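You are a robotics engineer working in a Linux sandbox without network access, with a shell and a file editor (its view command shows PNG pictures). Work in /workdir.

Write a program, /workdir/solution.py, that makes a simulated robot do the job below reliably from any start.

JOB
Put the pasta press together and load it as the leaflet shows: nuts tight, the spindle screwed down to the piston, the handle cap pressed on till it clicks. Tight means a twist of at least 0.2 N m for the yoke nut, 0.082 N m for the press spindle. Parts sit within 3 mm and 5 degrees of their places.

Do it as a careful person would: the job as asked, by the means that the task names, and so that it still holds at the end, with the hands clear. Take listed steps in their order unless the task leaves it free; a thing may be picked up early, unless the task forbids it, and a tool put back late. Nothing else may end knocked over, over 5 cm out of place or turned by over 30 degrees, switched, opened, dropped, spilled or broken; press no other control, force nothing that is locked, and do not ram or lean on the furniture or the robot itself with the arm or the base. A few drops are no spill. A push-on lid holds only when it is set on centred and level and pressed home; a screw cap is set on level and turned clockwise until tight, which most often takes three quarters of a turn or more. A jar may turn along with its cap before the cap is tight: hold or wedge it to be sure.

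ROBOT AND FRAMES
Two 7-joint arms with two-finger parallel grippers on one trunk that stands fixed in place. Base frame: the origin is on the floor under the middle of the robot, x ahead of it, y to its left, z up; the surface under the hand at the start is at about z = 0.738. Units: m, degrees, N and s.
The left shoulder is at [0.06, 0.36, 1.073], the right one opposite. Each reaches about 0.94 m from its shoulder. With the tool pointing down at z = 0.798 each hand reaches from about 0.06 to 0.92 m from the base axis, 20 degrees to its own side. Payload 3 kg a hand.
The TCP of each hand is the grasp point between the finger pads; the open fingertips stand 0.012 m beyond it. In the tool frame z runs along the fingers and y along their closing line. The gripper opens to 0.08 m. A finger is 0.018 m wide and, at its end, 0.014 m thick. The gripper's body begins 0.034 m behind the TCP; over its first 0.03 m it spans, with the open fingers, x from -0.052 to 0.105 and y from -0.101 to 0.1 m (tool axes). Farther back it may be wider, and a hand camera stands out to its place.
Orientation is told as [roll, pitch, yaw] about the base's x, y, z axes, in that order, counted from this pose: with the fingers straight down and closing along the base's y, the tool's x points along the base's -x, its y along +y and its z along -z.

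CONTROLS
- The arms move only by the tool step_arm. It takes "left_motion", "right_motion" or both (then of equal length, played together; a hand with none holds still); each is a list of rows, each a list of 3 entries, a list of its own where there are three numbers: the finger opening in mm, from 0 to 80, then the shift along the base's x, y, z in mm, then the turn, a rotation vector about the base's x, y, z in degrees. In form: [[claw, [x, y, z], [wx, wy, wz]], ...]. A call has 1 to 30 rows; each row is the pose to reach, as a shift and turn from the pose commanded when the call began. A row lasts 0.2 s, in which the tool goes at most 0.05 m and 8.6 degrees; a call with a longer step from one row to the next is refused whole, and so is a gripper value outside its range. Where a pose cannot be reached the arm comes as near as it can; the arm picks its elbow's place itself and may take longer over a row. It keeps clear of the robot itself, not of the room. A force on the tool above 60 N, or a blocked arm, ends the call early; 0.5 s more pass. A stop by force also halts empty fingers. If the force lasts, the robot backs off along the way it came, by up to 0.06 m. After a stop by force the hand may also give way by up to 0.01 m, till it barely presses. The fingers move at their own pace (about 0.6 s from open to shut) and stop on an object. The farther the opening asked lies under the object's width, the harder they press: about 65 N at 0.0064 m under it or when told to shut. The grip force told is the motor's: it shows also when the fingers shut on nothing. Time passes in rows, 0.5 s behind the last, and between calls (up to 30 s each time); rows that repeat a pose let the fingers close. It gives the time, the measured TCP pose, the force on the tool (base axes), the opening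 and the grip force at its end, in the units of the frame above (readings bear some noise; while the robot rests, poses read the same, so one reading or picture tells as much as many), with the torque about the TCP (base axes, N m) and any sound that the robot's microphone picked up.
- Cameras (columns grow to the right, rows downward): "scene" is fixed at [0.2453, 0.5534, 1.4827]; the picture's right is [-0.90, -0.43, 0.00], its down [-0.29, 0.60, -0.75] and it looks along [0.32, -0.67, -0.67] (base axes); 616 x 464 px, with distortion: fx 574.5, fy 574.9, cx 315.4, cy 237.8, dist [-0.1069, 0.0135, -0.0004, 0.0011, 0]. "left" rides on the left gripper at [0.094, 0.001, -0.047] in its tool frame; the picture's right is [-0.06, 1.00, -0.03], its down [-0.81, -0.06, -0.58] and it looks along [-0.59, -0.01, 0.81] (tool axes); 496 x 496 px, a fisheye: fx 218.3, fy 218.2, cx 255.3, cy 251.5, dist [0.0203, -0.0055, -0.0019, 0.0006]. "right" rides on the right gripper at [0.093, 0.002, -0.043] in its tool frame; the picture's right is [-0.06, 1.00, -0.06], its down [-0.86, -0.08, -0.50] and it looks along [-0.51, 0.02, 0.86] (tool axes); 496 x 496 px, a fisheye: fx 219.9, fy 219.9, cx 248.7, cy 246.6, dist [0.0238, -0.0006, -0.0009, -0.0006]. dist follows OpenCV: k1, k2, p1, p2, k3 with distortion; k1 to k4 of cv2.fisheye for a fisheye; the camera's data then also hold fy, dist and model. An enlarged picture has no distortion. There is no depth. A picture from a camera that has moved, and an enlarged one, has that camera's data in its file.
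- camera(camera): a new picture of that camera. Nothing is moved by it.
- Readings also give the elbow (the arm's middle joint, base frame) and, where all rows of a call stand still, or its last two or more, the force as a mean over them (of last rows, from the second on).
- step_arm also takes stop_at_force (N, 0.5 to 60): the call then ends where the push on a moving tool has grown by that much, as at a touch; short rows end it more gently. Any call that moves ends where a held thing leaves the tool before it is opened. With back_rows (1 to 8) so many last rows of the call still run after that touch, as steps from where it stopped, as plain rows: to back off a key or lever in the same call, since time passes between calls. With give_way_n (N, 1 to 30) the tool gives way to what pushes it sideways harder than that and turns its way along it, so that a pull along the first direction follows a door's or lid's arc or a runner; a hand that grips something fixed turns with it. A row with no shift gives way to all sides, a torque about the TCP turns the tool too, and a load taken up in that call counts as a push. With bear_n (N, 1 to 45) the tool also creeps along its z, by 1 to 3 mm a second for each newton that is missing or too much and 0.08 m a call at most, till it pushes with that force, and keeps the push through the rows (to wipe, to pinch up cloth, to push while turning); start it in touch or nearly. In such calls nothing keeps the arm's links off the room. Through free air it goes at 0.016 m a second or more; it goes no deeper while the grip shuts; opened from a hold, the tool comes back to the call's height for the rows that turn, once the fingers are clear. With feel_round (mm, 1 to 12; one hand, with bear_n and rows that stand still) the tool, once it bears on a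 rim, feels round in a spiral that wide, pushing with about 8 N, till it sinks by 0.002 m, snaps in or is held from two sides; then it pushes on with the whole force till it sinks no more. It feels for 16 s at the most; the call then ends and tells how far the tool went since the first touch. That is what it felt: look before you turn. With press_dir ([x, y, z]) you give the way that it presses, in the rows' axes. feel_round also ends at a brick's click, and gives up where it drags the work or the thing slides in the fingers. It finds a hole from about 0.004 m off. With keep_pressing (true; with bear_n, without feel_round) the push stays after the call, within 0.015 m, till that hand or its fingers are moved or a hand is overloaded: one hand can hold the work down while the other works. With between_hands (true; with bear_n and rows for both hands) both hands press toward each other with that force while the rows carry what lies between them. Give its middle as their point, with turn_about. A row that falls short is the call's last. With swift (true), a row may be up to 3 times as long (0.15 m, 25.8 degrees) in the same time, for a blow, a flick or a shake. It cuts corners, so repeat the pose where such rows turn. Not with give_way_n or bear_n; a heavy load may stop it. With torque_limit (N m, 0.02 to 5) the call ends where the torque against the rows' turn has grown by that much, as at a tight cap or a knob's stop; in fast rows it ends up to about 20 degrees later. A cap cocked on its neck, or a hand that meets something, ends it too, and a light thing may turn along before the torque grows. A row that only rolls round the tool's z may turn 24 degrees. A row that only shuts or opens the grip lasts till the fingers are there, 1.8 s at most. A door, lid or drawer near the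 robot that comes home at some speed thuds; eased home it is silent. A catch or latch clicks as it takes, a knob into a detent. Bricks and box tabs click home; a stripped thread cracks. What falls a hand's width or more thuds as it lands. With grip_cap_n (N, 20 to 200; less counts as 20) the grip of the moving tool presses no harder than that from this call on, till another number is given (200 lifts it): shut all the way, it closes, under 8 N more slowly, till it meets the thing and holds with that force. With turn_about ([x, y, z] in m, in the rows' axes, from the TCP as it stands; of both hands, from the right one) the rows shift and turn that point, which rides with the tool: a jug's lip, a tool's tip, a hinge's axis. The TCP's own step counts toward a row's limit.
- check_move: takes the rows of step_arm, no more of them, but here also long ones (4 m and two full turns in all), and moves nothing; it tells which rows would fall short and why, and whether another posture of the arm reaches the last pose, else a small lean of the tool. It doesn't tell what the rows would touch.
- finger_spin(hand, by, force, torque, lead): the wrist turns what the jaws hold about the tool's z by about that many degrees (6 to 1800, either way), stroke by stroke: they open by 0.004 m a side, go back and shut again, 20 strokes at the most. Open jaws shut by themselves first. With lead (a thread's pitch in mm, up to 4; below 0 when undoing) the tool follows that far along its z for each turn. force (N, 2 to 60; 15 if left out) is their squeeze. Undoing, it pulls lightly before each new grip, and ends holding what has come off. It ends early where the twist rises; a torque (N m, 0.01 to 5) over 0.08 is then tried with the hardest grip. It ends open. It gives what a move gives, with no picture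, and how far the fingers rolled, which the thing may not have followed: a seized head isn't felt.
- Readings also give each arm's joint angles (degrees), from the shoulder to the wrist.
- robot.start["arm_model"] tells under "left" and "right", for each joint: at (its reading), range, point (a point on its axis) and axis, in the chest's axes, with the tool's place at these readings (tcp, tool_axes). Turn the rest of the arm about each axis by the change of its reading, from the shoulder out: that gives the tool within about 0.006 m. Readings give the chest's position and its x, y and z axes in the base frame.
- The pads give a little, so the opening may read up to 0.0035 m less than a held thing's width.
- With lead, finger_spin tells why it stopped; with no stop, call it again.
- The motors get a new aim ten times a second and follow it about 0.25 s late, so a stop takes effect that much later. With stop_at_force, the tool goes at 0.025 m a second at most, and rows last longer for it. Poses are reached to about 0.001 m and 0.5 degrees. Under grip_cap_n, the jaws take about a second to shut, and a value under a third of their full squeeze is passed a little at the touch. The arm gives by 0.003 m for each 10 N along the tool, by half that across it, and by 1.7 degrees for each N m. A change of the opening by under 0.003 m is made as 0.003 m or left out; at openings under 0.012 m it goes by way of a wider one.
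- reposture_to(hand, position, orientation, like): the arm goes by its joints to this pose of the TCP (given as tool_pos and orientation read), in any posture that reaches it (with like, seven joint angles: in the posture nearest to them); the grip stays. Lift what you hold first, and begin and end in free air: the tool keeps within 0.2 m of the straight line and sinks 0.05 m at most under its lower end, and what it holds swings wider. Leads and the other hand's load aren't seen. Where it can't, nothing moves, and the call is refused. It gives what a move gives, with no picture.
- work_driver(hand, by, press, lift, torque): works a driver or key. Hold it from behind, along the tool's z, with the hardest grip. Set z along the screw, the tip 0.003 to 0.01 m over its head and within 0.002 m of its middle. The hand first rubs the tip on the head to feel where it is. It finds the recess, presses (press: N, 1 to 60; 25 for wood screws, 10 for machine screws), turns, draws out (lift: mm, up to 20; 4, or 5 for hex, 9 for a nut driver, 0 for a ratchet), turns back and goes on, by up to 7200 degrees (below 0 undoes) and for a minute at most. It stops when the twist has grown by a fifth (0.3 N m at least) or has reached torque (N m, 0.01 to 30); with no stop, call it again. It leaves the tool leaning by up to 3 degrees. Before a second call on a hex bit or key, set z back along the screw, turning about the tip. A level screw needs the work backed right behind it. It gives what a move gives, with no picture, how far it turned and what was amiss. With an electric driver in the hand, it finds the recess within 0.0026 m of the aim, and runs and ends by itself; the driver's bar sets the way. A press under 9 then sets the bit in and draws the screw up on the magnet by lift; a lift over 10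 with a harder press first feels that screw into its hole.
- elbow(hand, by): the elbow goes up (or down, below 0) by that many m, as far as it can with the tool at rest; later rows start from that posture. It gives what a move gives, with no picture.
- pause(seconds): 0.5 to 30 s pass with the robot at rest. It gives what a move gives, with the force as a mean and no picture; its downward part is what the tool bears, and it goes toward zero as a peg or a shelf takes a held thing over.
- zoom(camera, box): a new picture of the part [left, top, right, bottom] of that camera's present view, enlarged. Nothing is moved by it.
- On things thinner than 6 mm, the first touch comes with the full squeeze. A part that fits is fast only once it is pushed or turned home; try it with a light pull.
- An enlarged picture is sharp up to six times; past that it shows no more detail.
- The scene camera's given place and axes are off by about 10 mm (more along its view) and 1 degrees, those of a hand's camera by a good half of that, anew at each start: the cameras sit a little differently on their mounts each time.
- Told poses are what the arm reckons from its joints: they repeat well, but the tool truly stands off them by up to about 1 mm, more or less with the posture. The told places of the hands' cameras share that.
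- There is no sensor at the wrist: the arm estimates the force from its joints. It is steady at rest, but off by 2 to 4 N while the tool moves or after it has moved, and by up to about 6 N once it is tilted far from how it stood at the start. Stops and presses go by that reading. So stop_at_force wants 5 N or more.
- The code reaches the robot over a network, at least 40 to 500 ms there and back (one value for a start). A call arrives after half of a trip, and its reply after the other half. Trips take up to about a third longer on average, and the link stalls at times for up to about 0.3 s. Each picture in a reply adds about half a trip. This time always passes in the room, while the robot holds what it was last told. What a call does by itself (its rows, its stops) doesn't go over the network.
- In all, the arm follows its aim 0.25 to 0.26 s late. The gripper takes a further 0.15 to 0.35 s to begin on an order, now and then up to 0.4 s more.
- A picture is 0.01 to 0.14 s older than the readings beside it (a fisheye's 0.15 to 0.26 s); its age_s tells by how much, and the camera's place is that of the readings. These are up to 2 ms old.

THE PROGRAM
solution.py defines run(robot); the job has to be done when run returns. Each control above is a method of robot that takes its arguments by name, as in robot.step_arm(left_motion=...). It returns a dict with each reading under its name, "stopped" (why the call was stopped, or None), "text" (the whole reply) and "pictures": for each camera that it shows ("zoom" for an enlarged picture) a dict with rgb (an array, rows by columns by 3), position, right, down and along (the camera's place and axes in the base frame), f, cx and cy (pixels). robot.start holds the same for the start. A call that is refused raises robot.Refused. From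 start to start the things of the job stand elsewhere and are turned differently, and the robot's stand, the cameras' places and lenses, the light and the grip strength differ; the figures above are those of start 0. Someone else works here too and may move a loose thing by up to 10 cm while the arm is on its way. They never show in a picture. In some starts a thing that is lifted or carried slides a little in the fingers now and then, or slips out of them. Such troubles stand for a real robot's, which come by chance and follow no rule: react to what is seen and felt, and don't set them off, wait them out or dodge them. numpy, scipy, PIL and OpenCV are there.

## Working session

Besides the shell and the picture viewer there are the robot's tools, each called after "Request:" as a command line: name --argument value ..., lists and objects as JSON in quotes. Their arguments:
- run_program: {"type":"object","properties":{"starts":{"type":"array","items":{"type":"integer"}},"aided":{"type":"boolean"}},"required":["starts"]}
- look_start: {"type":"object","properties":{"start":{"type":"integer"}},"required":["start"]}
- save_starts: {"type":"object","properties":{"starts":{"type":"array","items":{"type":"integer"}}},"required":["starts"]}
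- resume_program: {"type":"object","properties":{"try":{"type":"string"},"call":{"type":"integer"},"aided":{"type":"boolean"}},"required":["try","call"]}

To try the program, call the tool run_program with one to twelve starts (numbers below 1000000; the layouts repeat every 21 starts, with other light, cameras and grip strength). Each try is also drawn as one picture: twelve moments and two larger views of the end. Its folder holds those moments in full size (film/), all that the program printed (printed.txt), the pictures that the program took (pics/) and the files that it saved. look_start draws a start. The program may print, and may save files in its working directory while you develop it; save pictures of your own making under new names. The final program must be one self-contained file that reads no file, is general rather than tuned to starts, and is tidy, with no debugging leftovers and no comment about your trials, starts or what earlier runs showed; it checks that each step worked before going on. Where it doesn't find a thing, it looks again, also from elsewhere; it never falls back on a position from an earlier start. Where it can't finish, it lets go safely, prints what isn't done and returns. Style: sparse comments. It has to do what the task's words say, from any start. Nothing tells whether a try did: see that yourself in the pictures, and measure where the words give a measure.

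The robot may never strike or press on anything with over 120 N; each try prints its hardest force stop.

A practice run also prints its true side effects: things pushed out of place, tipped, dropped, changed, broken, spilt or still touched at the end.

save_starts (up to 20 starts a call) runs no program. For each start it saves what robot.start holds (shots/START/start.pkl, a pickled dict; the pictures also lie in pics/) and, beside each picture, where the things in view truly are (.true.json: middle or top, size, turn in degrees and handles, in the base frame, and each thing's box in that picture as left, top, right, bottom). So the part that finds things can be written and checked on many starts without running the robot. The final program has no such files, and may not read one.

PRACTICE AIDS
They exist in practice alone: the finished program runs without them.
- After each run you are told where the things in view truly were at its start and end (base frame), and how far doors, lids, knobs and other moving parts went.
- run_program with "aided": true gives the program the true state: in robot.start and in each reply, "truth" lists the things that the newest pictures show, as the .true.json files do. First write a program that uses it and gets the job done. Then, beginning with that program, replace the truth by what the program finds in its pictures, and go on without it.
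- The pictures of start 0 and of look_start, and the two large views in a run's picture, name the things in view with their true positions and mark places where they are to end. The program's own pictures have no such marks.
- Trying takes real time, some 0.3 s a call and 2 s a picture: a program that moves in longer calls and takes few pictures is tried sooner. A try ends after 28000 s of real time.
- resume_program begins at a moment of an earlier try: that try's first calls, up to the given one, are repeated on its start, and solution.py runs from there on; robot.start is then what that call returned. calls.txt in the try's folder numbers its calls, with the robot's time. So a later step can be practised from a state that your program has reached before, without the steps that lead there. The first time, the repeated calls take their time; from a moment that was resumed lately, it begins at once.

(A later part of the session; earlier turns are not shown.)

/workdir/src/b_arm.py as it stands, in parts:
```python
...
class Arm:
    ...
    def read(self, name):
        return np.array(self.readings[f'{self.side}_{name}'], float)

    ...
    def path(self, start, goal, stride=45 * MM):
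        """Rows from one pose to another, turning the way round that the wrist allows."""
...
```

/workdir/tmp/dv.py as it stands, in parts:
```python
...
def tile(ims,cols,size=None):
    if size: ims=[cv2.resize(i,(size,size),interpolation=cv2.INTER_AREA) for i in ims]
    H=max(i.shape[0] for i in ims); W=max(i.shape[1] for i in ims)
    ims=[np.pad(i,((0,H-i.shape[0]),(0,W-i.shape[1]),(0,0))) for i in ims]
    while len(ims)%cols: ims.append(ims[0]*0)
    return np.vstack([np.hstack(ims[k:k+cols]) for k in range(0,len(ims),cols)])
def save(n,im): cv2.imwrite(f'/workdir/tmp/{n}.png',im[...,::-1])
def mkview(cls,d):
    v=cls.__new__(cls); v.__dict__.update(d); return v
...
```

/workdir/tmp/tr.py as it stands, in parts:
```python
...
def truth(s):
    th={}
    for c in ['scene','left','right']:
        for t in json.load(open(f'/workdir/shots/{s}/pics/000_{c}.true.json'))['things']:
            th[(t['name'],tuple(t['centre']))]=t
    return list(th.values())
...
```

```bash
cd /workdir && ls src tmp runs && cat src/a_base.py
```

```text
runs:
003_start5
004_start0
005_start0
005_start11
006_start1
007_start12
007_start15
008_start0
008_start1
008_start10
008_start11
008_start2
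008_start3
008_start4
008_start5
008_start6
008_start7
008_start8
008_start9
009_start13
009_start14
009_start16
009_start17
009_start18
009_start19
009_start20
009_start33
009_start36

src:
a_base.py
b_arm.py
c_shapes.py

tmp:
a.png
b.png
cal.py
cal2.py
cal3.py
dv.py
f1.py
g2.py
geo.py
log.txt
m0.png
m1.png
m2.png
m3.png
mont.py
tr.py
x_geo.py
x_survey.py
z.py
z2.py
"""Assembles and loads the pasta press, guided by the two hand cameras and by touch."""
import itertools

import cv2
import numpy as np
from scipy import ndimage
from scipy.optimize import least_squares
from scipy.spatial.transform import Rotation

MM = 0.001
UP = np.array([0.0, 0.0, 1.0])
FINGERS_DOWN = np.diag([-1.0, 1.0, -1.0])


class Trouble(Exception):
    """A step did not work out."""


def unit(v):
    return v / np.maximum(np.linalg.norm(v, axis=-1, keepdims=True), 1e-12)


def turn(rotvec):
    return Rotation.from_rotvec(np.asarray(rotvec, float), degrees=True).as_matrix()


def turn_of(matrix):
    return Rotation.from_matrix(matrix).as_rotvec(degrees=True)


def yawed(angle):
    return turn([0, 0, angle])


def heading(v):
    return float(np.degrees(np.arctan2(v[1], v[0])))


def wrap(angle, period=360.0):
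    return (angle + period / 2) % period - period / 2


def at_height(p, z):
    return np.array([p[0], p[1], z])


def apart(p, q):
    return float(np.hypot(p[0] - q[0], p[1] - q[1]))


# ---------------------------------------------------------------- pictures

class View:
    """A picture of a hand camera; mount corrects the told camera pose (shift, turn)."""

    def __init__(self, picture, mount):
        self.rgb = np.ascontiguousarray(picture['rgb'])
        self.told_pos = np.array(picture['position'], float)
        u, _, vt = np.linalg.svd(np.column_stack([picture[k] for k in ('right', 'down', 'along')]))
        self.told_axes = u @ vt
        self.focal = np.array([picture['f'], picture.get('fy') or picture['f']], float)
        self.centre = np.array([picture['cx'], picture['cy']], float) - 0.5
        self.fisheye = picture.get('model') == 'fisheye'
        if self.fisheye:
            self.lens = np.r_[np.asarray(picture['dist'], float)[::-1], 1.0]
        self.slopes = {}
        self.remount(mount)

    def remount(self, mount):
        self.pos = self.told_pos + self.told_axes @ mount[:3]
        self.axes = self.told_axes @ turn(mount[3:])

    def project(self, points):
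        p = (points - self.pos) @ self.axes
        if self.fisheye:
            r = np.maximum(np.hypot(p[..., 0], p[..., 1]), 1e-9)
            angle = np.minimum(np.arctan2(r, p[..., 2]), 1.5)
            gain = angle * np.polyval(self.lens, angle ** 2) / r
        else:
            gain = 1 / np.maximum(p[..., 2], 1e-4)
        return p[..., :2] * gain[..., None] * self.focal + self.centre

    def sees(self, points, past_fingers=True):
        """Whether points lie in the picture and clear of the hand's own outline."""
        px = self.project(points)
        size = np.array(self.rgb.shape[1::-1])
        inside = np.all((px > 2) & (px < size - 3), axis=-1)
        if self.fisheye:
            inside &= np.linalg.norm(px - self.centre, axis=-1) < 0.485 * size[0]
        p = (points - self.pos) @ self.axes
        inside &= p[..., 1] < 0.9 * p[..., 2]
        if past_fingers:
            inside &= (p[..., 1] < 0.25 * p[..., 2]) | (np.abs(p[..., 0]) < 0.28 * p[..., 2])
        return inside

    def sample(self, image, px):
        px = np.asarray(px, np.float32)
        return cv2.remap(image, px[..., 0], px[..., 1], cv2.INTER_LINEAR, borderMode=cv2.BORDER_REPLICATE)

    def gradient(self, sigma):
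        """Colour contrast across columns and across rows, as steps of log brightness."""
        if sigma not in self.slopes:
            image = blur(np.log(self.rgb.astype(np.float32) + 20), sigma)
            gain = 2.5 * np.hypot(sigma, 0.9) / 8
            self.slopes = {sigma: [cv2.Sobel(image, cv2.CV_32F, dx, 1 - dx, scale=gain) for dx in (1, 0)]}
        return self.slopes[sigma]


class Grid:
    """Level raster; rows run along x, columns along y."""

    def __init__(self, low, high, step):
        self.low, self.step = np.array(low[:2], float), step
        self.shape = tuple(np.ceil((np.array(high[:2]) - self.low) / step).astype(int))

    def points(self, z):
        return self.place(np.moveaxis(np.indices(self.shape), 0, -1), z)

    def place(self, cells, z):
        xy = self.low + np.asarray(cells) * self.step
        return np.concatenate([xy, np.broadcast_to(z, xy.shape[:-1])[..., None]], axis=-1)

    def cell(self, points):
        cells = np.rint((np.asarray(points)[..., :2] - self.low) / self.step).astype(int)
        cells = np.clip(cells, 0, np.array(self.shape) - 1)
        return cells[..., 0], cells[..., 1]


def blur(image, sigma):
    return cv2.GaussianBlur(image, (0, 0), sigma)


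def peak_offset(before, peak, after):
    return np.clip(0.5 * (before - after) / np.minimum(before - 2 * peak + after, -1e-9), -1, 1)


# ---------------------------------------------------------------- camera calibration

def table_matches(views, height, step, reach):
    """Pairs of table points that two views show with the same grain."""
    middle = np.mean([v.pos for v in views], axis=0)
    grid = Grid(middle - [0.27, 0.36, 0], middle + [0.33, 0.36, 0], step)
    points = grid.points(height)
    half, span = 11, int(np.ceil(reach / step))
    wide = half + span
    maps = []
    for view in views:
        grey = np.log(view.sample(view.rgb, view.project(points)).mean(axis=2, dtype=np.float32) + 10)
        grain = blur(grey, 0.9) - blur(grey, 4)
        plain = view.sees(points) & (unit(view.pos - points)[..., 2] > 0.6)
        if reach < 20 * MM:
            plain &= np.abs(grain) < 0.2
        maps.append((np.clip(grain, -0.06, 0.06), ndimage.minimum_filter(plain, 2 * half + 1)))
    matches = []
    for a, b in itertools.combinations(range(len(views)), 2):
        both = maps[a][1] & maps[b][1]
        cells = []
        for i, j in itertools.product(*(range(wide, n - wide, 2 * half) for n in grid.shape)):
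            if not both[i, j]:
                continue
            score = cv2.matchTemplate(maps[b][0][i - wide:i + wide + 1, j - wide:j + wide + 1],
                                      maps[a][0][i - half:i + half + 1, j - half:j + half + 1],
                                      cv2.TM_CCOEFF_NORMED)
            _, best, _, (v, u) = cv2.minMaxLoc(score)
            if best > 0.7 and 0 < u < 2 * span and 0 < v < 2 * span:
                cells.append([i, j, i + u - span + peak_offset(*score[u - 1:u + 2, v]),
                              j + v - span + peak_offset(*score[u, v - 1:v + 2])])
        if cells:
            cells = np.array(cells)
            rays = [(grid.place(c, height) - views[k].pos) @ views[k].axes
                    for k, c in ((a, cells[:, :2]), (b, cells[:, 2:]))]
            matches.append((a, b, *rays))
    return matches


def calibrate(views, height):
    """The camera's mount and the table's height at which all views agree on the table's grain."""
    def on_table(view, rays, z):
        d = rays @ view.axes.T
        return view.pos[:2] + d[:, :2] * ((z - view.pos[2]) / d[:, 2:])

    def apply(x):
        mount = np.r_[x[:3] * MM, x[3:6] / 10]
        for view in views:
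            view.remount(mount)
        return mount, height + x[6] * MM

    def misfit(x, matches):
        _, z = apply(x)
        gaps = [on_table(views[a], p, z) - on_table(views[b], q, z) for a, b, p, q in matches]
        nearer = np.mean([v.told_pos[2] - height for v in views]) / np.mean([v.pos[2] - z for v in views])
        return np.r_[np.concatenate(gaps).ravel() * nearer / MM, x / 30]

    x = np.zeros(7)
    for step, reach, scale in ((3, 48, 2.0), (2, 10, 0.7), (1.3, 4, 0.4)):
        matches = table_matches(views, apply(x)[1], step * MM, reach * MM)
        if sum(len(m[2]) for m in matches) < 40:
            raise Trouble('the hand camera sees too little of the table')
        for soft in (4 * scale, scale):
            x = least_squares(misfit, x, loss='cauchy', f_scale=soft, args=(matches,), xtol=1e-4).x
    return (*apply(x), float(np.median(np.abs(misfit(x, matches)))) * MM)
```

```bash
cd /workdir && cat src/b_arm.py && cat src/c_shapes.py
```

```text
# ---------------------------------------------------------------- arms

def attitude(yaw, lean=(0, 0, 0)):
    """Tool axes: fingers down, turned by yaw, then leant by a level rotation vector."""
    return turn(lean) @ yawed(yaw) @ FINGERS_DOWN


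def lean_of(axes):
    axis = np.cross(-UP, axes[:, 2])
    return unit(axis) * np.degrees(np.arctan2(np.linalg.norm(axis), -axes[2, 2]))


def yaw_of(axes):
    return heading(-(turn(-lean_of(axes)) @ axes)[:, 0])


class Arm:
    """One arm with its gripper and camera; pos and axes follow the commanded pose."""

    def __init__(self, robot, readings, side):
        self.robot, self.readings, self.side = robot, readings, side
        self.sign = 1 if side == 'left' else -1
        self.model = {k: np.array(v, float) for k, v in robot.start['arm_model'][side].items()}
        self.shoulder = self.model['point'][0] + readings['chest position']
        self.pos, self.axes = self.measured()
        self.settled, self.resting = 1, True
        self.claw = 80 * MM
        self.mount = np.zeros(6)
        self.lens = View(robot.start['pictures'][side], self.mount)
        self.bracket = (self.lens.told_pos - self.pos) @ self.axes, self.axes.T @ self.lens.told_axes

    def read(self, name):
        return np.array(self.readings[f'{self.side}_{name}'], float)

    def measured(self):
        spin = Rotation.from_euler('xyz', self.read('orientation'), degrees=True).as_matrix()
        return self.read('tool_pos'), spin @ FINGERS_DOWN

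    def call(self, control, **arguments):
        reply = getattr(self.robot, control)(**arguments)
        self.readings.update({k: v for k, v in reply.items() if k != 'pictures'})
        return reply

    def trust_readings(self, share=1.0):
        pos, axes = self.measured()
        pos = pos - self.give()
        self.pos = self.pos + share * (pos - self.pos)
        self.axes = turn(share * turn_of(axes @ self.axes.T)) @ self.axes
        if share == 1.0:
            self.settled = 1

    def give(self):
        force = self.read('contact_force')
        if np.linalg.norm(force) < 4:
            return np.zeros(3)
        return 0.15 * MM * (force + self.axes[:, 2] * (force @ self.axes[:, 2]))

    def play(self, poses, free=True, **options):
        """Runs (position, axes) rows; free tells that the hand ends up touching nothing."""
        rows = [[self.claw / MM, ((p - self.pos) / MM).tolist(), turn_of(a @ self.axes.T).tolist()] for p, a in poses]
        reply = self.call('step_arm', **{f'{self.side}_motion': rows}, **options)
        self.pos, self.axes = poses[-1]
        self.resting = False
        astray = np.linalg.norm(self.measured()[0] - self.give() - self.pos) > 3 * MM
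        if reply['stopped'] or astray or {'bear_n', 'give_way_n'} & set(options):
            self.trust_readings()
        elif free:
            self.settled = min(self.settled + 1, 6)
            self.trust_readings(1 / self.settled)
        return reply

    def wrist_angle(self, pos, axes):
        """About what the last joint reads in this pose with the elbow up."""
        return wrap(self.sign * (yaw_of(axes) - heading(pos - self.shoulder)) + 45) - 45

    def path(self, start, goal, stride=45 * MM):
        """Rows from one pose to another, turning the way round that the wrist allows."""
        yaws = [heading(p - self.shoulder) + self.sign * self.wrist_angle(p, a) for p, a in (start, goal)]
        leans = [lean_of(a) for _, a in (start, goal)]
        angle = np.hypot(yaws[1] - yaws[0], 1.3 * np.linalg.norm(leans[1] - leans[0]))
        count = max(1, int(np.ceil(max(np.linalg.norm(goal[0] - start[0]) / stride, angle / 7.8))))
        return [(start[0] + (goal[0] - start[0]) * t,
                 attitude(yaws[0] + (yaws[1] - yaws[0]) * t, leans[0] + (leans[1] - leans[0]) * t))
                for t in np.arange(1, count + 1) / count]

    def move(self, pos, axes=None, stride=45 * MM, rest=0, **options):
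        rows = self.path((self.pos, self.axes), (np.array(pos, float), self.axes if axes is None else axes), stride)
        return self.follow(rows + rows[-1:] * rest, **options)

    def follow(self, rows, **options):
        for first in range(0, len(rows), 22):
            reply = self.play(rows[first:first + 22], **options)
            if reply['stopped']:
                break
        return reply

    def set_claw(self, opening, rows=1, **options):
        self.claw = float(np.clip(opening, 0, 80 * MM))
        self.play([(self.pos, self.axes)] * rows, free=False, **options)
        return float(self.read('opening'))

    def camera_at(self, pos, axes):
        self.lens.told_pos, self.lens.told_axes = pos + axes @ self.bracket[0], axes @ self.bracket[1]
        self.lens.remount(self.mount)
        return self.lens

    def come_to_rest(self):
        for _ in range(4):
            if self.resting:
                break
            pos, axes = self.measured()
            self.call('pause', seconds=0.5)
            self.resting = (np.linalg.norm(self.measured()[0] - pos) < 0.2 * MM
                            and np.linalg.norm(turn_of(self.measured()[1] @ axes.T)) < 0.12)

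    def enlarge(self, low, high):
        self.come_to_rest()
        box = np.r_[np.maximum(low, 0), np.minimum(high, self.lens.rgb.shape[1::-1])]
        reply = self.call('zoom', camera=self.side, box=[int(round(v)) for v in box])
        return View(reply['pictures']['zoom'], self.mount)

    def overview(self):
        """A wide picture of what lies under and ahead of the hand."""
        lens = self.camera_at(*self.measured())
        middle = lens.project(lens.pos + lens.axes[:, 2] - UP)
        middle[1] = max(middle[1], lens.centre[1] - 0.3 * lens.focal[1])
        return self.enlarge(middle - 0.6 * lens.focal, middle + 0.6 * lens.focal)

    def zoom(self, centre, radius):
        """An enlarged picture of a ball round a point."""
        lens = self.camera_at(*self.measured())
        sight = unit(centre - lens.pos)
        across = unit(np.cross(lens.axes[:, 1], sight))
        px = lens.project(centre + radius * np.array([across, -across, np.cross(sight, across), np.cross(across, sight)]))
        middle = np.clip((px.min(axis=0) + px.max(axis=0)) / 2, 30, np.array(lens.rgb.shape[1::-1]) - 30)
        half = np.clip(np.ptp(px, axis=0) / 2, 28, 130)
        return self.enlarge(middle - half, middle + half)


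# ---------------------------------------------------------------- shapes (mm, before scaling)

def ring(radius, z, x=0):
    """Edge samples as rows of point and tangent."""
    a = np.linspace(0, 2 * np.pi, int(np.clip(3 * radius, 12, 56)), endpoint=False)
    return np.column_stack([x + radius * np.cos(a), radius * np.sin(a), 0 * a + z, -np.sin(a), np.cos(a), 0 * a])


def line(start, end, step=4):
    start, end = np.array(start, float), np.array(end, float)
    count = max(5, int(np.linalg.norm(end - start) / step))
    points = start + (np.arange(count)[:, None] + 0.5) / count * (end - start)
    return np.column_stack([points, np.tile(unit(end - start), (count, 1))])


def frame(length, width, z, x=0, step=4):
    corners = [(x + a * length / 2, b * width / 2, z) for a, b in ((1, 1), (-1, 1), (-1, -1), (1, -1))]
    return np.vstack([line(corners[k - 1], corners[k], step) for k in range(4)])


def uprights(width, low, high):
    return np.vstack([line((a, b, low), (a, b, high), 2) for a in (-width / 2, width / 2) for b in (-width / 2, width / 2)])


class Solid:
    """A box, or a cylinder along one of the axes."""

    def __init__(self, low, high, axis=None):
        self.middle, self.half = np.add(high, low) / 2, np.subtract(high, low) / 2
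        self.axis = axis
        self.across = [k for k in range(3) if k != axis]

    def blocks(self, eye, points):
        origin, ray = eye - self.middle, points - eye + 1e-9
        half = self.half - 0.3
        ends = np.stack([(-half - origin) / ray, (half - origin) / ray])
        enter, leave = ends.min(axis=0).max(axis=-1), ends.max(axis=0).min(axis=-1)
        if self.axis is not None:
            o, d = origin[self.across], ray[..., self.across]
            square = (d * d).sum(axis=-1)
            nearest = -(d @ o) / square
            inside = nearest ** 2 - (o @ o - half[self.across[0]] ** 2) / square
            spread = np.sign(inside) * np.sqrt(np.abs(inside))
            enter, leave = np.maximum(enter, nearest - spread), np.minimum(leave, nearest + spread)
        return np.maximum(enter, 0) < np.minimum(leave, 1)

    def flanks(self, eye):
        """The two lines along which a cylinder's side meets the background."""
        if self.axis is None or self.half[self.axis] < 2:
            return []
        along, radius = np.eye(3)[self.axis], self.half[self.across[0]]
        toward = (eye - self.middle) * (1 - along)
        cosine = radius / max(np.linalg.norm(toward), 1e-9)
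        if cosine > 0.6:
            return []
        toward, extent = unit(toward), along * self.half
        feet = [self.middle + radius * (cosine * toward + side * np.sqrt(1 - cosine ** 2) * np.cross(along, toward))
                for side in (1, -1)]
        return [line(p - extent, p + extent, 3) for p in feet]

    def roof(self, step):
        """Points that cover the solid's outside."""
        spans = [np.linspace(-1, 1, int(np.ceil(2 * h / step)) + 1) for h in self.half]
        p = np.stack(np.meshgrid(*spans), axis=-1).reshape(-1, 3)
        p = p[np.abs(p).max(axis=1) == 1]
        if self.axis is not None:
            p[:, self.across] /= np.maximum(np.linalg.norm(p[:, self.across], axis=1, keepdims=True), 1)
        return self.middle + p * self.half


def drum(radius, low, high, x=0):
    return Solid((x - radius, -radius, low), (x + radius, radius, high), 2)


def bar(radius, start, end, z):
    return Solid((start, -radius, z - radius), (end, radius, z + radius), 0)


def block(length, width, low, high, x=0):
    return Solid((x - length / 2, -width / 2, low), (x + length / 2, width / 2, high))


class Shape:
    def __init__(self, solids, edges):
        self.solids, self.edges = solids, np.vstack(edges)
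        self.skin = np.vstack([s.roof(5) for s in solids])
        self.height = self.skin[:, 2].max()
        self.radius = np.linalg.norm(self.skin[:, :2], axis=1).max()


ROD_X, DECK, ROD_TOP = 60, 80, 244
SHAPES = {
    'stand': Shape([block(159, 79, 68, DECK - 0.4), block(12, 64, 8, 68, -72), block(12, 64, 8, 68, 72),
                    block(43, 99, 0, 7.6, -88), block(43, 99, 0, 7.6, 88),
                    drum(4, DECK, ROD_TOP - 2, -ROD_X), drum(4, DECK, ROD_TOP - 2, ROD_X)],
                   [frame(159, 79, DECK - 0.4), ring(25.2, DECK), frame(43, 99, 7.6, -88, 6), frame(43, 99, 7.6, 88, 6),
                    ring(3, ROD_TOP, -ROD_X), ring(3, ROD_TOP, ROD_X)]),
    'die': Shape([drum(24, 0, 15), drum(23, 15, 16)], [ring(23, 16), ring(24, 15), ring(24, 0.5)]),
    'barrel': Shape([drum(29, 0, 16), drum(25, 20, 100)], [ring(25, 100), ring(21, 99), ring(29, 16), ring(29, 0)]),
    'dough': Shape([drum(19, 3, 67), drum(16, 67, 70)], [ring(19, 67), ring(16, 70), ring(19, 3)]),
    'piston': Shape([drum(20.5, 1.5, 36.5), drum(19, 36.5, 38)], [ring(20.5, 36.5), ring(20.5, 1.5)]),
    'pillar': Shape([drum(9, 0, 132)], [ring(9, 132), ring(5.5, 132), ring(9, 0)]),
    'yoke': Shape([block(155.4, 35.4, 0, 15.8), drum(15, 16, 26)],
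                  [frame(155.4, 35.4, 15.7), frame(155.4, 35.4, 0.3), ring(15, 26), ring(9.5, 26),
                   ring(4.5, 16, -ROD_X), ring(4.5, 16, ROD_X)]),
    'nut': Shape([drum(14.8, 0, 16)], [ring(14.7, 16), ring(4.6, 16), ring(14.8, 0)]),
    'spindle': Shape([drum(6, 0, 16), drum(7.7, 16, 80), drum(13.8, 80, 98), block(12, 12, 98, 113), drum(3, 114, 123)],
                     [ring(13.8, 98), ring(13.8, 80), ring(6, 0.5), ring(2.2, 123),
                      frame(12, 12, 113, step=2), frame(12, 12, 98, step=2), uprights(12, 98, 113)]),
    'handle': Shape([drum(16, 0, 16), bar(5, -30, -16, 8), bar(5, 16, 30, 8), bar(8, -79, -31, 8), bar(8, 31, 79, 8)],
                    [ring(16, 16), ring(16, 0), frame(15, 15, 16, step=2)]),
    'cap': Shape([drum(11, 0, 15), drum(7, 19, 20)], [ring(11, 15), ring(11, 0), ring(7, 20)]),
}


class Thing:
    """A shape somewhere in the room; pos is the middle of its foot."""

    def __init__(self, kind, scale, pos, axes=None):
        self.kind, self.shape, self.scale = kind, SHAPES[kind], scale
        self.pos, self.axes = np.array(pos, float), np.eye(3) if axes is None else axes
        self.score = 0.0

    def moved(self, pos, axes=None):
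        return Thing(self.kind, self.scale, pos, self.axes if axes is None else axes)

    def world(self, points):
        return self.pos + (np.asarray(points) * self.scale) @ self.axes.T

    def local(self, points):
        return (points - self.pos) @ self.axes / self.scale

    @property
    def yaw(self):
        return heading(self.axes[:, 0])

    @property
    def middle(self):
        return self.world([0, 0, self.shape.height / 2])

    @property
    def reach(self):
        return np.hypot(self.shape.radius, self.shape.height / 2) * self.scale

    def hides(self, eye, points):
        eye, points = self.local(eye), self.local(points)
        return np.any([s.blocks(eye, points) for s in self.shape.solids], axis=0)

    def outline(self, view, others=()):
        """Points and tangents of the edges that the view should show."""
        eye = self.local(view.pos)
        edges = np.vstack([self.shape.edges] + [f for s in self.shape.solids for f in s.flanks(eye)])
        points, tangents = self.world(edges[:, :3]), edges[:, 3:] @ self.axes.T
        shown = view.sees(points, past_fingers=False)
        for thing in (self, *others):
            shown &= ~thing.hides(view.pos, points)
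        return points[shown], tangents[shown]


# ---------------------------------------------------------------- fitting shapes to edges

def shift(direction, spread=30.0):
    """A way in which a fit may move a thing: shift, turn and growth per mm, and the expected mm."""
    return np.r_[np.asarray(direction) * MM, 0, 0, 0, 0, spread]


def swing(axis, lever, spread=30.0):
    return np.r_[0, 0, 0, np.asarray(axis) / lever, 0, spread]


SLIDE = [shift([1, 0, 0]), shift([0, 1, 0])]
GROW = np.r_[0, 0, 0, 0, 0, 0, 1 / 150, 30.0]


def edge_evidence(thing, view, ways, pivot, reach, others):
    """Per outline point: how each way moves it across its edge, and the edges found beside it (mm)."""
    points, tangents = thing.outline(view, others)
    if len(points) < 6:
        return None
    sight = unit(points - view.pos)
    across = np.cross(tangents, sight)
    weight, across = np.linalg.norm(across, axis=1), unit(across)
    px = view.project(points)
    per_mm = view.project(points + across * MM) - px
    along = unit(view.project(points + tangents * MM) - px)
    pixel = 1 / np.median(np.linalg.norm(per_mm, axis=1))
    offsets = np.linspace(-1, 1, 49) * (1.5 * reach + 2 * pixel)
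    spacing = offsets[1] - offsets[0]
    sigma = round(2 * np.clip(max(0.2, spacing) / pixel, 0.9, 3)) / 2
    spots = px[:, None] + per_mm[:, None] * offsets[:, None]
    gx, gy = (view.sample(g, spots) for g in view.gradient(sigma))
    ax, ay = along[:, 0, None, None], along[:, 1, None, None]
    step, skew = (np.linalg.norm(g, axis=2) / np.sqrt(3) for g in (gx * ay - gy * ax, gx * ax + gy * ay))
    before, here, after = step[:, :-2], step[:, 1:-1], step[:, 2:]
    strength = np.maximum(here - skew[:, 1:-1] - 0.01, 0) / (here + 0.06) * ((here >= before) & (here > after))
    found = offsets[1:-1] + spacing * peak_offset(before, here, after)
    lever = points - pivot
    rates = across @ ways[:, :3].T + np.cross(lever, across) @ ways[:, 3:6].T + np.outer((lever * across).sum(axis=1), ways[:, 6])
    best = np.argsort(-strength, axis=1)[:, :5]
    return (rates / MM, np.take_along_axis(found, best, 1), np.take_along_axis(strength, best, 1),
            weight, np.full(len(points), max(0.25, 0.6 * pixel)))


def fit(thing, views, ways, reach, others=(), pivot=None):
    """The thing moved onto the edges within reach (mm) of it; its score is the share of outline found."""
    ways = np.array(ways)
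    total = np.zeros(len(ways))
    stiffness = 4 / ways[:, 7] ** 2
    thing = thing.moved(thing.pos)
    for search, span in enumerate([r for r in (reach, reach / 3, reach / 9) if r > 1.2] + [1.0]):
        centre = thing.pos if pivot is None else pivot
        evidence = [e for v in views if (e := edge_evidence(thing, v, ways, centre, span, others))]
        if not evidence:
            return thing
        rates, found, strength, weight, sharpness = (np.concatenate(e) for e in zip(*evidence))

        def support(x, width):
            return strength * np.exp(-0.5 * ((found - (rates @ x)[:, None]) / np.maximum(width, sharpness)[:, None]) ** 2)

        x = np.zeros(len(ways))
        if search == 0:
            wide = ways[:, 7] > span / 3
            ticks = np.linspace(-span, span, (9, 9, 9, 7, 5, 3, 3)[wide.sum()])
            x = np.array(max(itertools.product(*(ticks if w else [0.0] for w in wide)),
                             key=lambda t: weight @ support(np.array(t), (ticks[1] - ticks[0]) / 2).max(axis=1)))
        for width in span * np.geomspace(0.3, 0.12, 8):
            pull = support(x, width)
            share = pull.sum(axis=1) + 1e-9
            trust = weight * share / (share + 0.1) * (0.25 / sharpness) ** 2
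            x = np.linalg.solve((rates.T * trust) @ rates + np.diag(stiffness),
                                (rates.T * trust) @ ((pull * found).sum(axis=1) / share) - stiffness * total)
        total += x
        change = x @ ways
        spin = turn(np.degrees(change[3:6]))
        thing = Thing(thing.kind, thing.scale * (1 + change[6]),
                      centre + change[:3] + spin @ (thing.pos - centre), spin @ thing.axes)
    thing.score = float(weight @ support(x, 0.4).max(axis=1) / (weight.sum() + 5))
    return thing
```

```bash
cd /workdir && cat tmp/x_survey.py tmp/tr.py tmp/dv.py
```

```text
def spot_stand(views, height):
    grid = Grid((0.45, -0.5), (0.85, 0.6), 4 * MM)
    points = grid.points(height + 0.07)
    votes, seen = 0, 0.3
    for view in views:
        rgb = view.sample(view.rgb, view.project(points)).astype(np.float32) + 5
        shown = view.sees(points, past_fingers=False)
        ratio = np.log(rgb[..., 0] / rgb[..., 1])
        votes, seen = votes + shown * (ratio > np.median(ratio) + 0.45), seen + shown
    score = ndimage.uniform_filter(votes / seen, (22, 40))
    return grid.place(np.unravel_index(score.argmax(), score.shape), height)

SURVEY = [(-0.20, 0.27, 0, (0, 0)), (-0.02, 0.30, -100, (15, 0)), (0.03, 0.25, -180, (0, 0)), (0.03, 0.06, -170, (0, 0)),
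          (-0.10, 0.10, -90, (25, 0)), (-0.16, 0.10, -90, (-22, 0)), (-0.15, 0.05, 0, (0, 25)), (-0.20, 0.12, 0, (0, -15)), (-0.12, 0.10, 70, (0, 0))]
import pickle
LOG=open('log.txt','w')
def log(*a): print(*a,file=LOG,flush=True)
def run(robot):
    np.set_printoptions(precision=4,suppress=True,linewidth=200)
    rd=dict(robot.start); L,R=Arm(robot,rd,'left'),Arm(robot,rd,'right')
    c=spot_stand([L.lens,R.lens],0.738); log(c)
    out={'c':c}
    for a,o in ((L,R),(R,L)):
        o.move([0.35,0.45*o.sign,1.15],attitude(0))
        V=[]
        for dx,dy,yaw,(lx,ly) in SURVEY:
            p=at_height(c+[dx,a.sign*dy,0],1.08); d=at_height(p-a.shoulder,0)
            p=p-unit(d)*max(0,np.linalg.norm(d)-(0.74-0.005*np.hypot(lx,ly)))
            a.move(p,attitude(a.sign*yaw,(a.sign*lx,ly,0)))
            V.append(a.overview()); log(a.read('joint angles'),(a.measured()[0]-p)*1000)
        a.mount,z,e=calibrate(V,0.738); log(a.mount,z,e)
        out[a.side]=dict(mount=a.mount,z=z,views=[v.__dict__ for v in V],bracket=a.bracket)
    pickle.dump(out,open('survey.pkl','wb'))
    a.move([0.6,-0.36,1.0],attitude(0))
    for x in (0.875,0.88,0.89):
        log(x,robot.check_move(right_motion=[[80,((np.array([x,-0.36,0.866])-a.pos)*1000).tolist(),[0,0,0]]])['text'])
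    for x in (0.78,0.8,0.81,0.815,0.82,0.825,0.83,0.835,0.8,0.7):
        r=a.move([x,-0.36,1.10],attitude(0),rest=2); log(x,round(np.hypot(x-0.148,1.307-1.073),4),(a.measured()[0]-[x,-0.36,1.1])*1000,a.read('orientation'),a.read('joint angles'),a.read('contact_force'),r['stopped'],r['clock'])
import json,glob,pickle,os
import numpy as np
def truth(s):
    th={}
    for c in ['scene','left','right']:
        for t in json.load(open(f'/workdir/shots/{s}/pics/000_{c}.true.json'))['things']:
            th[(t['name'],tuple(t['centre']))]=t
    return list(th.values())
def start(s): return pickle.load(open(f'/workdir/shots/{s}/start.pkl','rb'))
def all_starts(): return sorted(int(x) for x in os.listdir('/workdir/shots'))
import json,glob,cv2,numpy as np
def loadpic(f):
    d=json.load(open(f[:-4]+'.json')); d['rgb']=cv2.imread(f)[...,::-1].copy(); return d
def tile(ims,cols,size=None):
    if size: ims=[cv2.resize(i,(size,size),interpolation=cv2.INTER_AREA) for i in ims]
    H=max(i.shape[0] for i in ims); W=max(i.shape[1] for i in ims)
    ims=[np.pad(i,((0,H-i.shape[0]),(0,W-i.shape[1]),(0,0))) for i in ims]
    while len(ims)%cols: ims.append(ims[0]*0)
    return np.vstack([np.hstack(ims[k:k+cols]) for k in range(0,len(ims),cols)])
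def save(n,im): cv2.imwrite(f'/workdir/tmp/{n}.png',im[...,::-1])
def mkview(cls,d):
    v=cls.__new__(cls); v.__dict__.update(d); return v
def draw(view,things,others=(),gain=1.3):
    im=np.clip(view.rgb*gain,0,255).astype(np.uint8).copy()
    for t in things:
        for u,v in view.project(t.outline(view,[o for o in others if o is not t])[0]):
            cv2.circle(im,(int(u*16),int(v*16)),16,(0,255,255),-1,cv2.LINE_AA,4)
    return im
```

View /workdir/start0/pics/000_scene.png

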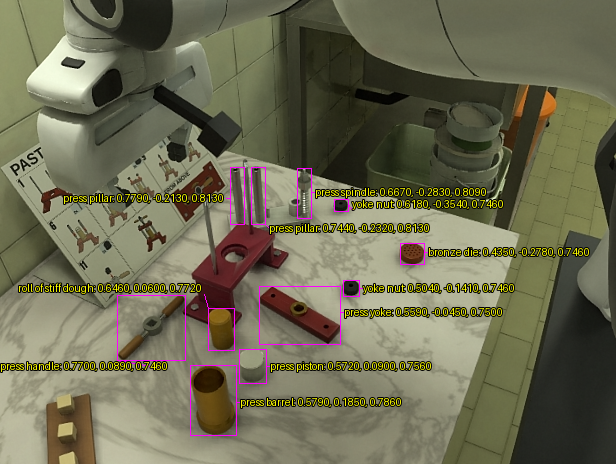

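```bash
cd /workdir && cat > tmp/sv.py <<'EOF'
import sys,glob,pickle,numpy as np
sys.path.insert(0,'/workdir/tmp')
from dv import *; from tr import *
def load(*names):
    g={}
    src=''.join(open(f).read() for f in sorted(glob.glob('/workdir/src/*.py')) if not names or f.split('/')[-1][0] in names)
    open('/workdir/tmp/_all.py','w').write(src)
    exec(compile(src,'/workdir/tmp/_all.py','exec'),g); return g
def survey(s,View):
    f=glob.glob(f'/workdir/runs/00[789]_start{s}/survey.pkl')[0]
    d=pickle.load(open(f,'rb'))
    for k in ('left','right'): d[k]['views']=[mkview(View,v) for v in d[k]['views']]
    return d
KIND={'bronze die':'die','press barrel':'barrel','roll of stiff dough':'dough','press piston':'piston','press pillar':'pillar','press yoke':'yoke','press handle':'handle','yoke nut':'nut','press spindle':'spindle','handle cap':'cap'}
np.set_printoptions(precision=3,suppress=True,linewidth=200)
EOF
cat > tmp/t0.py <<'EOF'
from sv import *
globals().update(load())
d=survey(3,View)
save('a',tile([v.rgb for k in ('left','right') for v in d[k]['views']],6,300))
for t in truth(3): print(t)
EOF
cd tmp && python t0.py | cut -c1-260
```

```text
{'name': 'bronze die', 'centre': [0.619, -0.183, 0.75], 'size': [0.048, 0.048, 0.016], 'yaw': 23.0, 'tilt': 0, 'foot_top_z': [0.742, 0.758], 'box': [225, 192, 249, 217]}
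{'name': 'press barrel', 'centre': [0.662, 0.218, 0.792], 'size': [0.058, 0.058, 0.1], 'yaw': 67.0, 'tilt': 0, 'foot_top_z': [0.743, 0.842], 'box': [376, 208, 414, 249]}
{'name': 'roll of stiff dough', 'centre': [0.807, -0.024, 0.777], 'size': [0.038, 0.038, 0.07], 'yaw': 76.0, 'tilt': 0, 'foot_top_z': [0.742, 0.812], 'box': [288, 261, 308, 290]}
{'name': 'press piston', 'centre': [0.422, 0.108, 0.761], 'size': [0.041, 0.041, 0.038], 'yaw': -6.0, 'tilt': 0, 'foot_top_z': [0.742, 0.78], 'box': [367, 110, 398, 139]}
{'name': 'press pillar', 'centre': [0.726, -0.273, 0.82], 'size': [0.018, 0.018, 0.132], 'yaw': -32.0, 'tilt': 0, 'foot_top_z': [0.754, 0.886], 'box': [189, 246, 201, 298]}
{'name': 'press pillar', 'centre': [0.707, -0.321, 0.82], 'size': [0.018, 0.018, 0.132], 'yaw': -138.0, 'tilt': 0, 'foot_top_z': [0.754, 0.886], 'box': [161, 241, 179, 292]}
{'name': 'press yoke', 'centre': [0.785, 0.151, 0.755], 'size': [0.156, 0.036, 0.026], 'yaw': 114.0, 'tilt': 0, 'foot_top_z': [0.743, 0.768], 'box': [329, 240, 378, 273]}
{'name': 'press handle', 'centre': [0.686, -0.037, 0.75], 'size': [0.16, 0.025, 0.016], 'yaw': -24.0, 'tilt': 0, 'foot_top_z': [0.743, 0.758], 'box': [293, 198, 322, 227]}
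{'name': 'yoke nut', 'centre': [0.761, -0.17, 0.75], 'size': [0.03, 0.03, 0.016], 'yaw': 99.0, 'tilt': 0, 'foot_top_z': [0.742, 0.758], 'box': [234, 252, 248, 264]}
{'name': 'yoke nut', 'centre': [0.514, 0.05, 0.75], 'size': [0.03, 0.03, 0.016], 'yaw': 83.0, 'tilt': 0, 'foot_top_z': [0.742, 0.758], 'box': [341, 151, 359, 170]}
{'name': 'press spindle', 'centre': [0.712, -0.366, 0.816], 'size': [0.028, 0.028, 0.123], 'yaw': -167.0, 'tilt': 0, 'foot_top_z': [0.754, 0.877], 'box': [140, 253, 158, 289]}
{'name': 'handle cap', 'centre': [0.531, -0.114, 0.752], 'size': [0.022, 0.022, 0.02], 'yaw': 140.0, 'tilt': 0, 'foot_top_z': [0.743, 0.762], 'box': [268, 156, 281, 170]}
{'name': 'sauce pot lid', 'centre': [0.633, 0.34, 0.756], 'size': [0.056, 0.056, 0.028], 'yaw': -54.0, 'tilt': 0, 'foot_top_z': [0.742, 0.77], 'box': [410, 202, 425, 221]}
{'name': 'hard cheese cube', 'centre': [0.742, 0.313, 0.762], 'size': [0.019, 0.019, 0.019], 'yaw': -98.0, 'tilt': 0, 'foot_top_z': [0.753, 0.771]}
{'name': 'peg board', 'centre': [0.723, -0.307, 0.763], 'size': [0.17, 0.06, 0.042], 'yaw': -101.0, 'tilt': 0, 'foot_top_z': [0.742, 0.784], 'box': [144, 231, 220, 262]}
```

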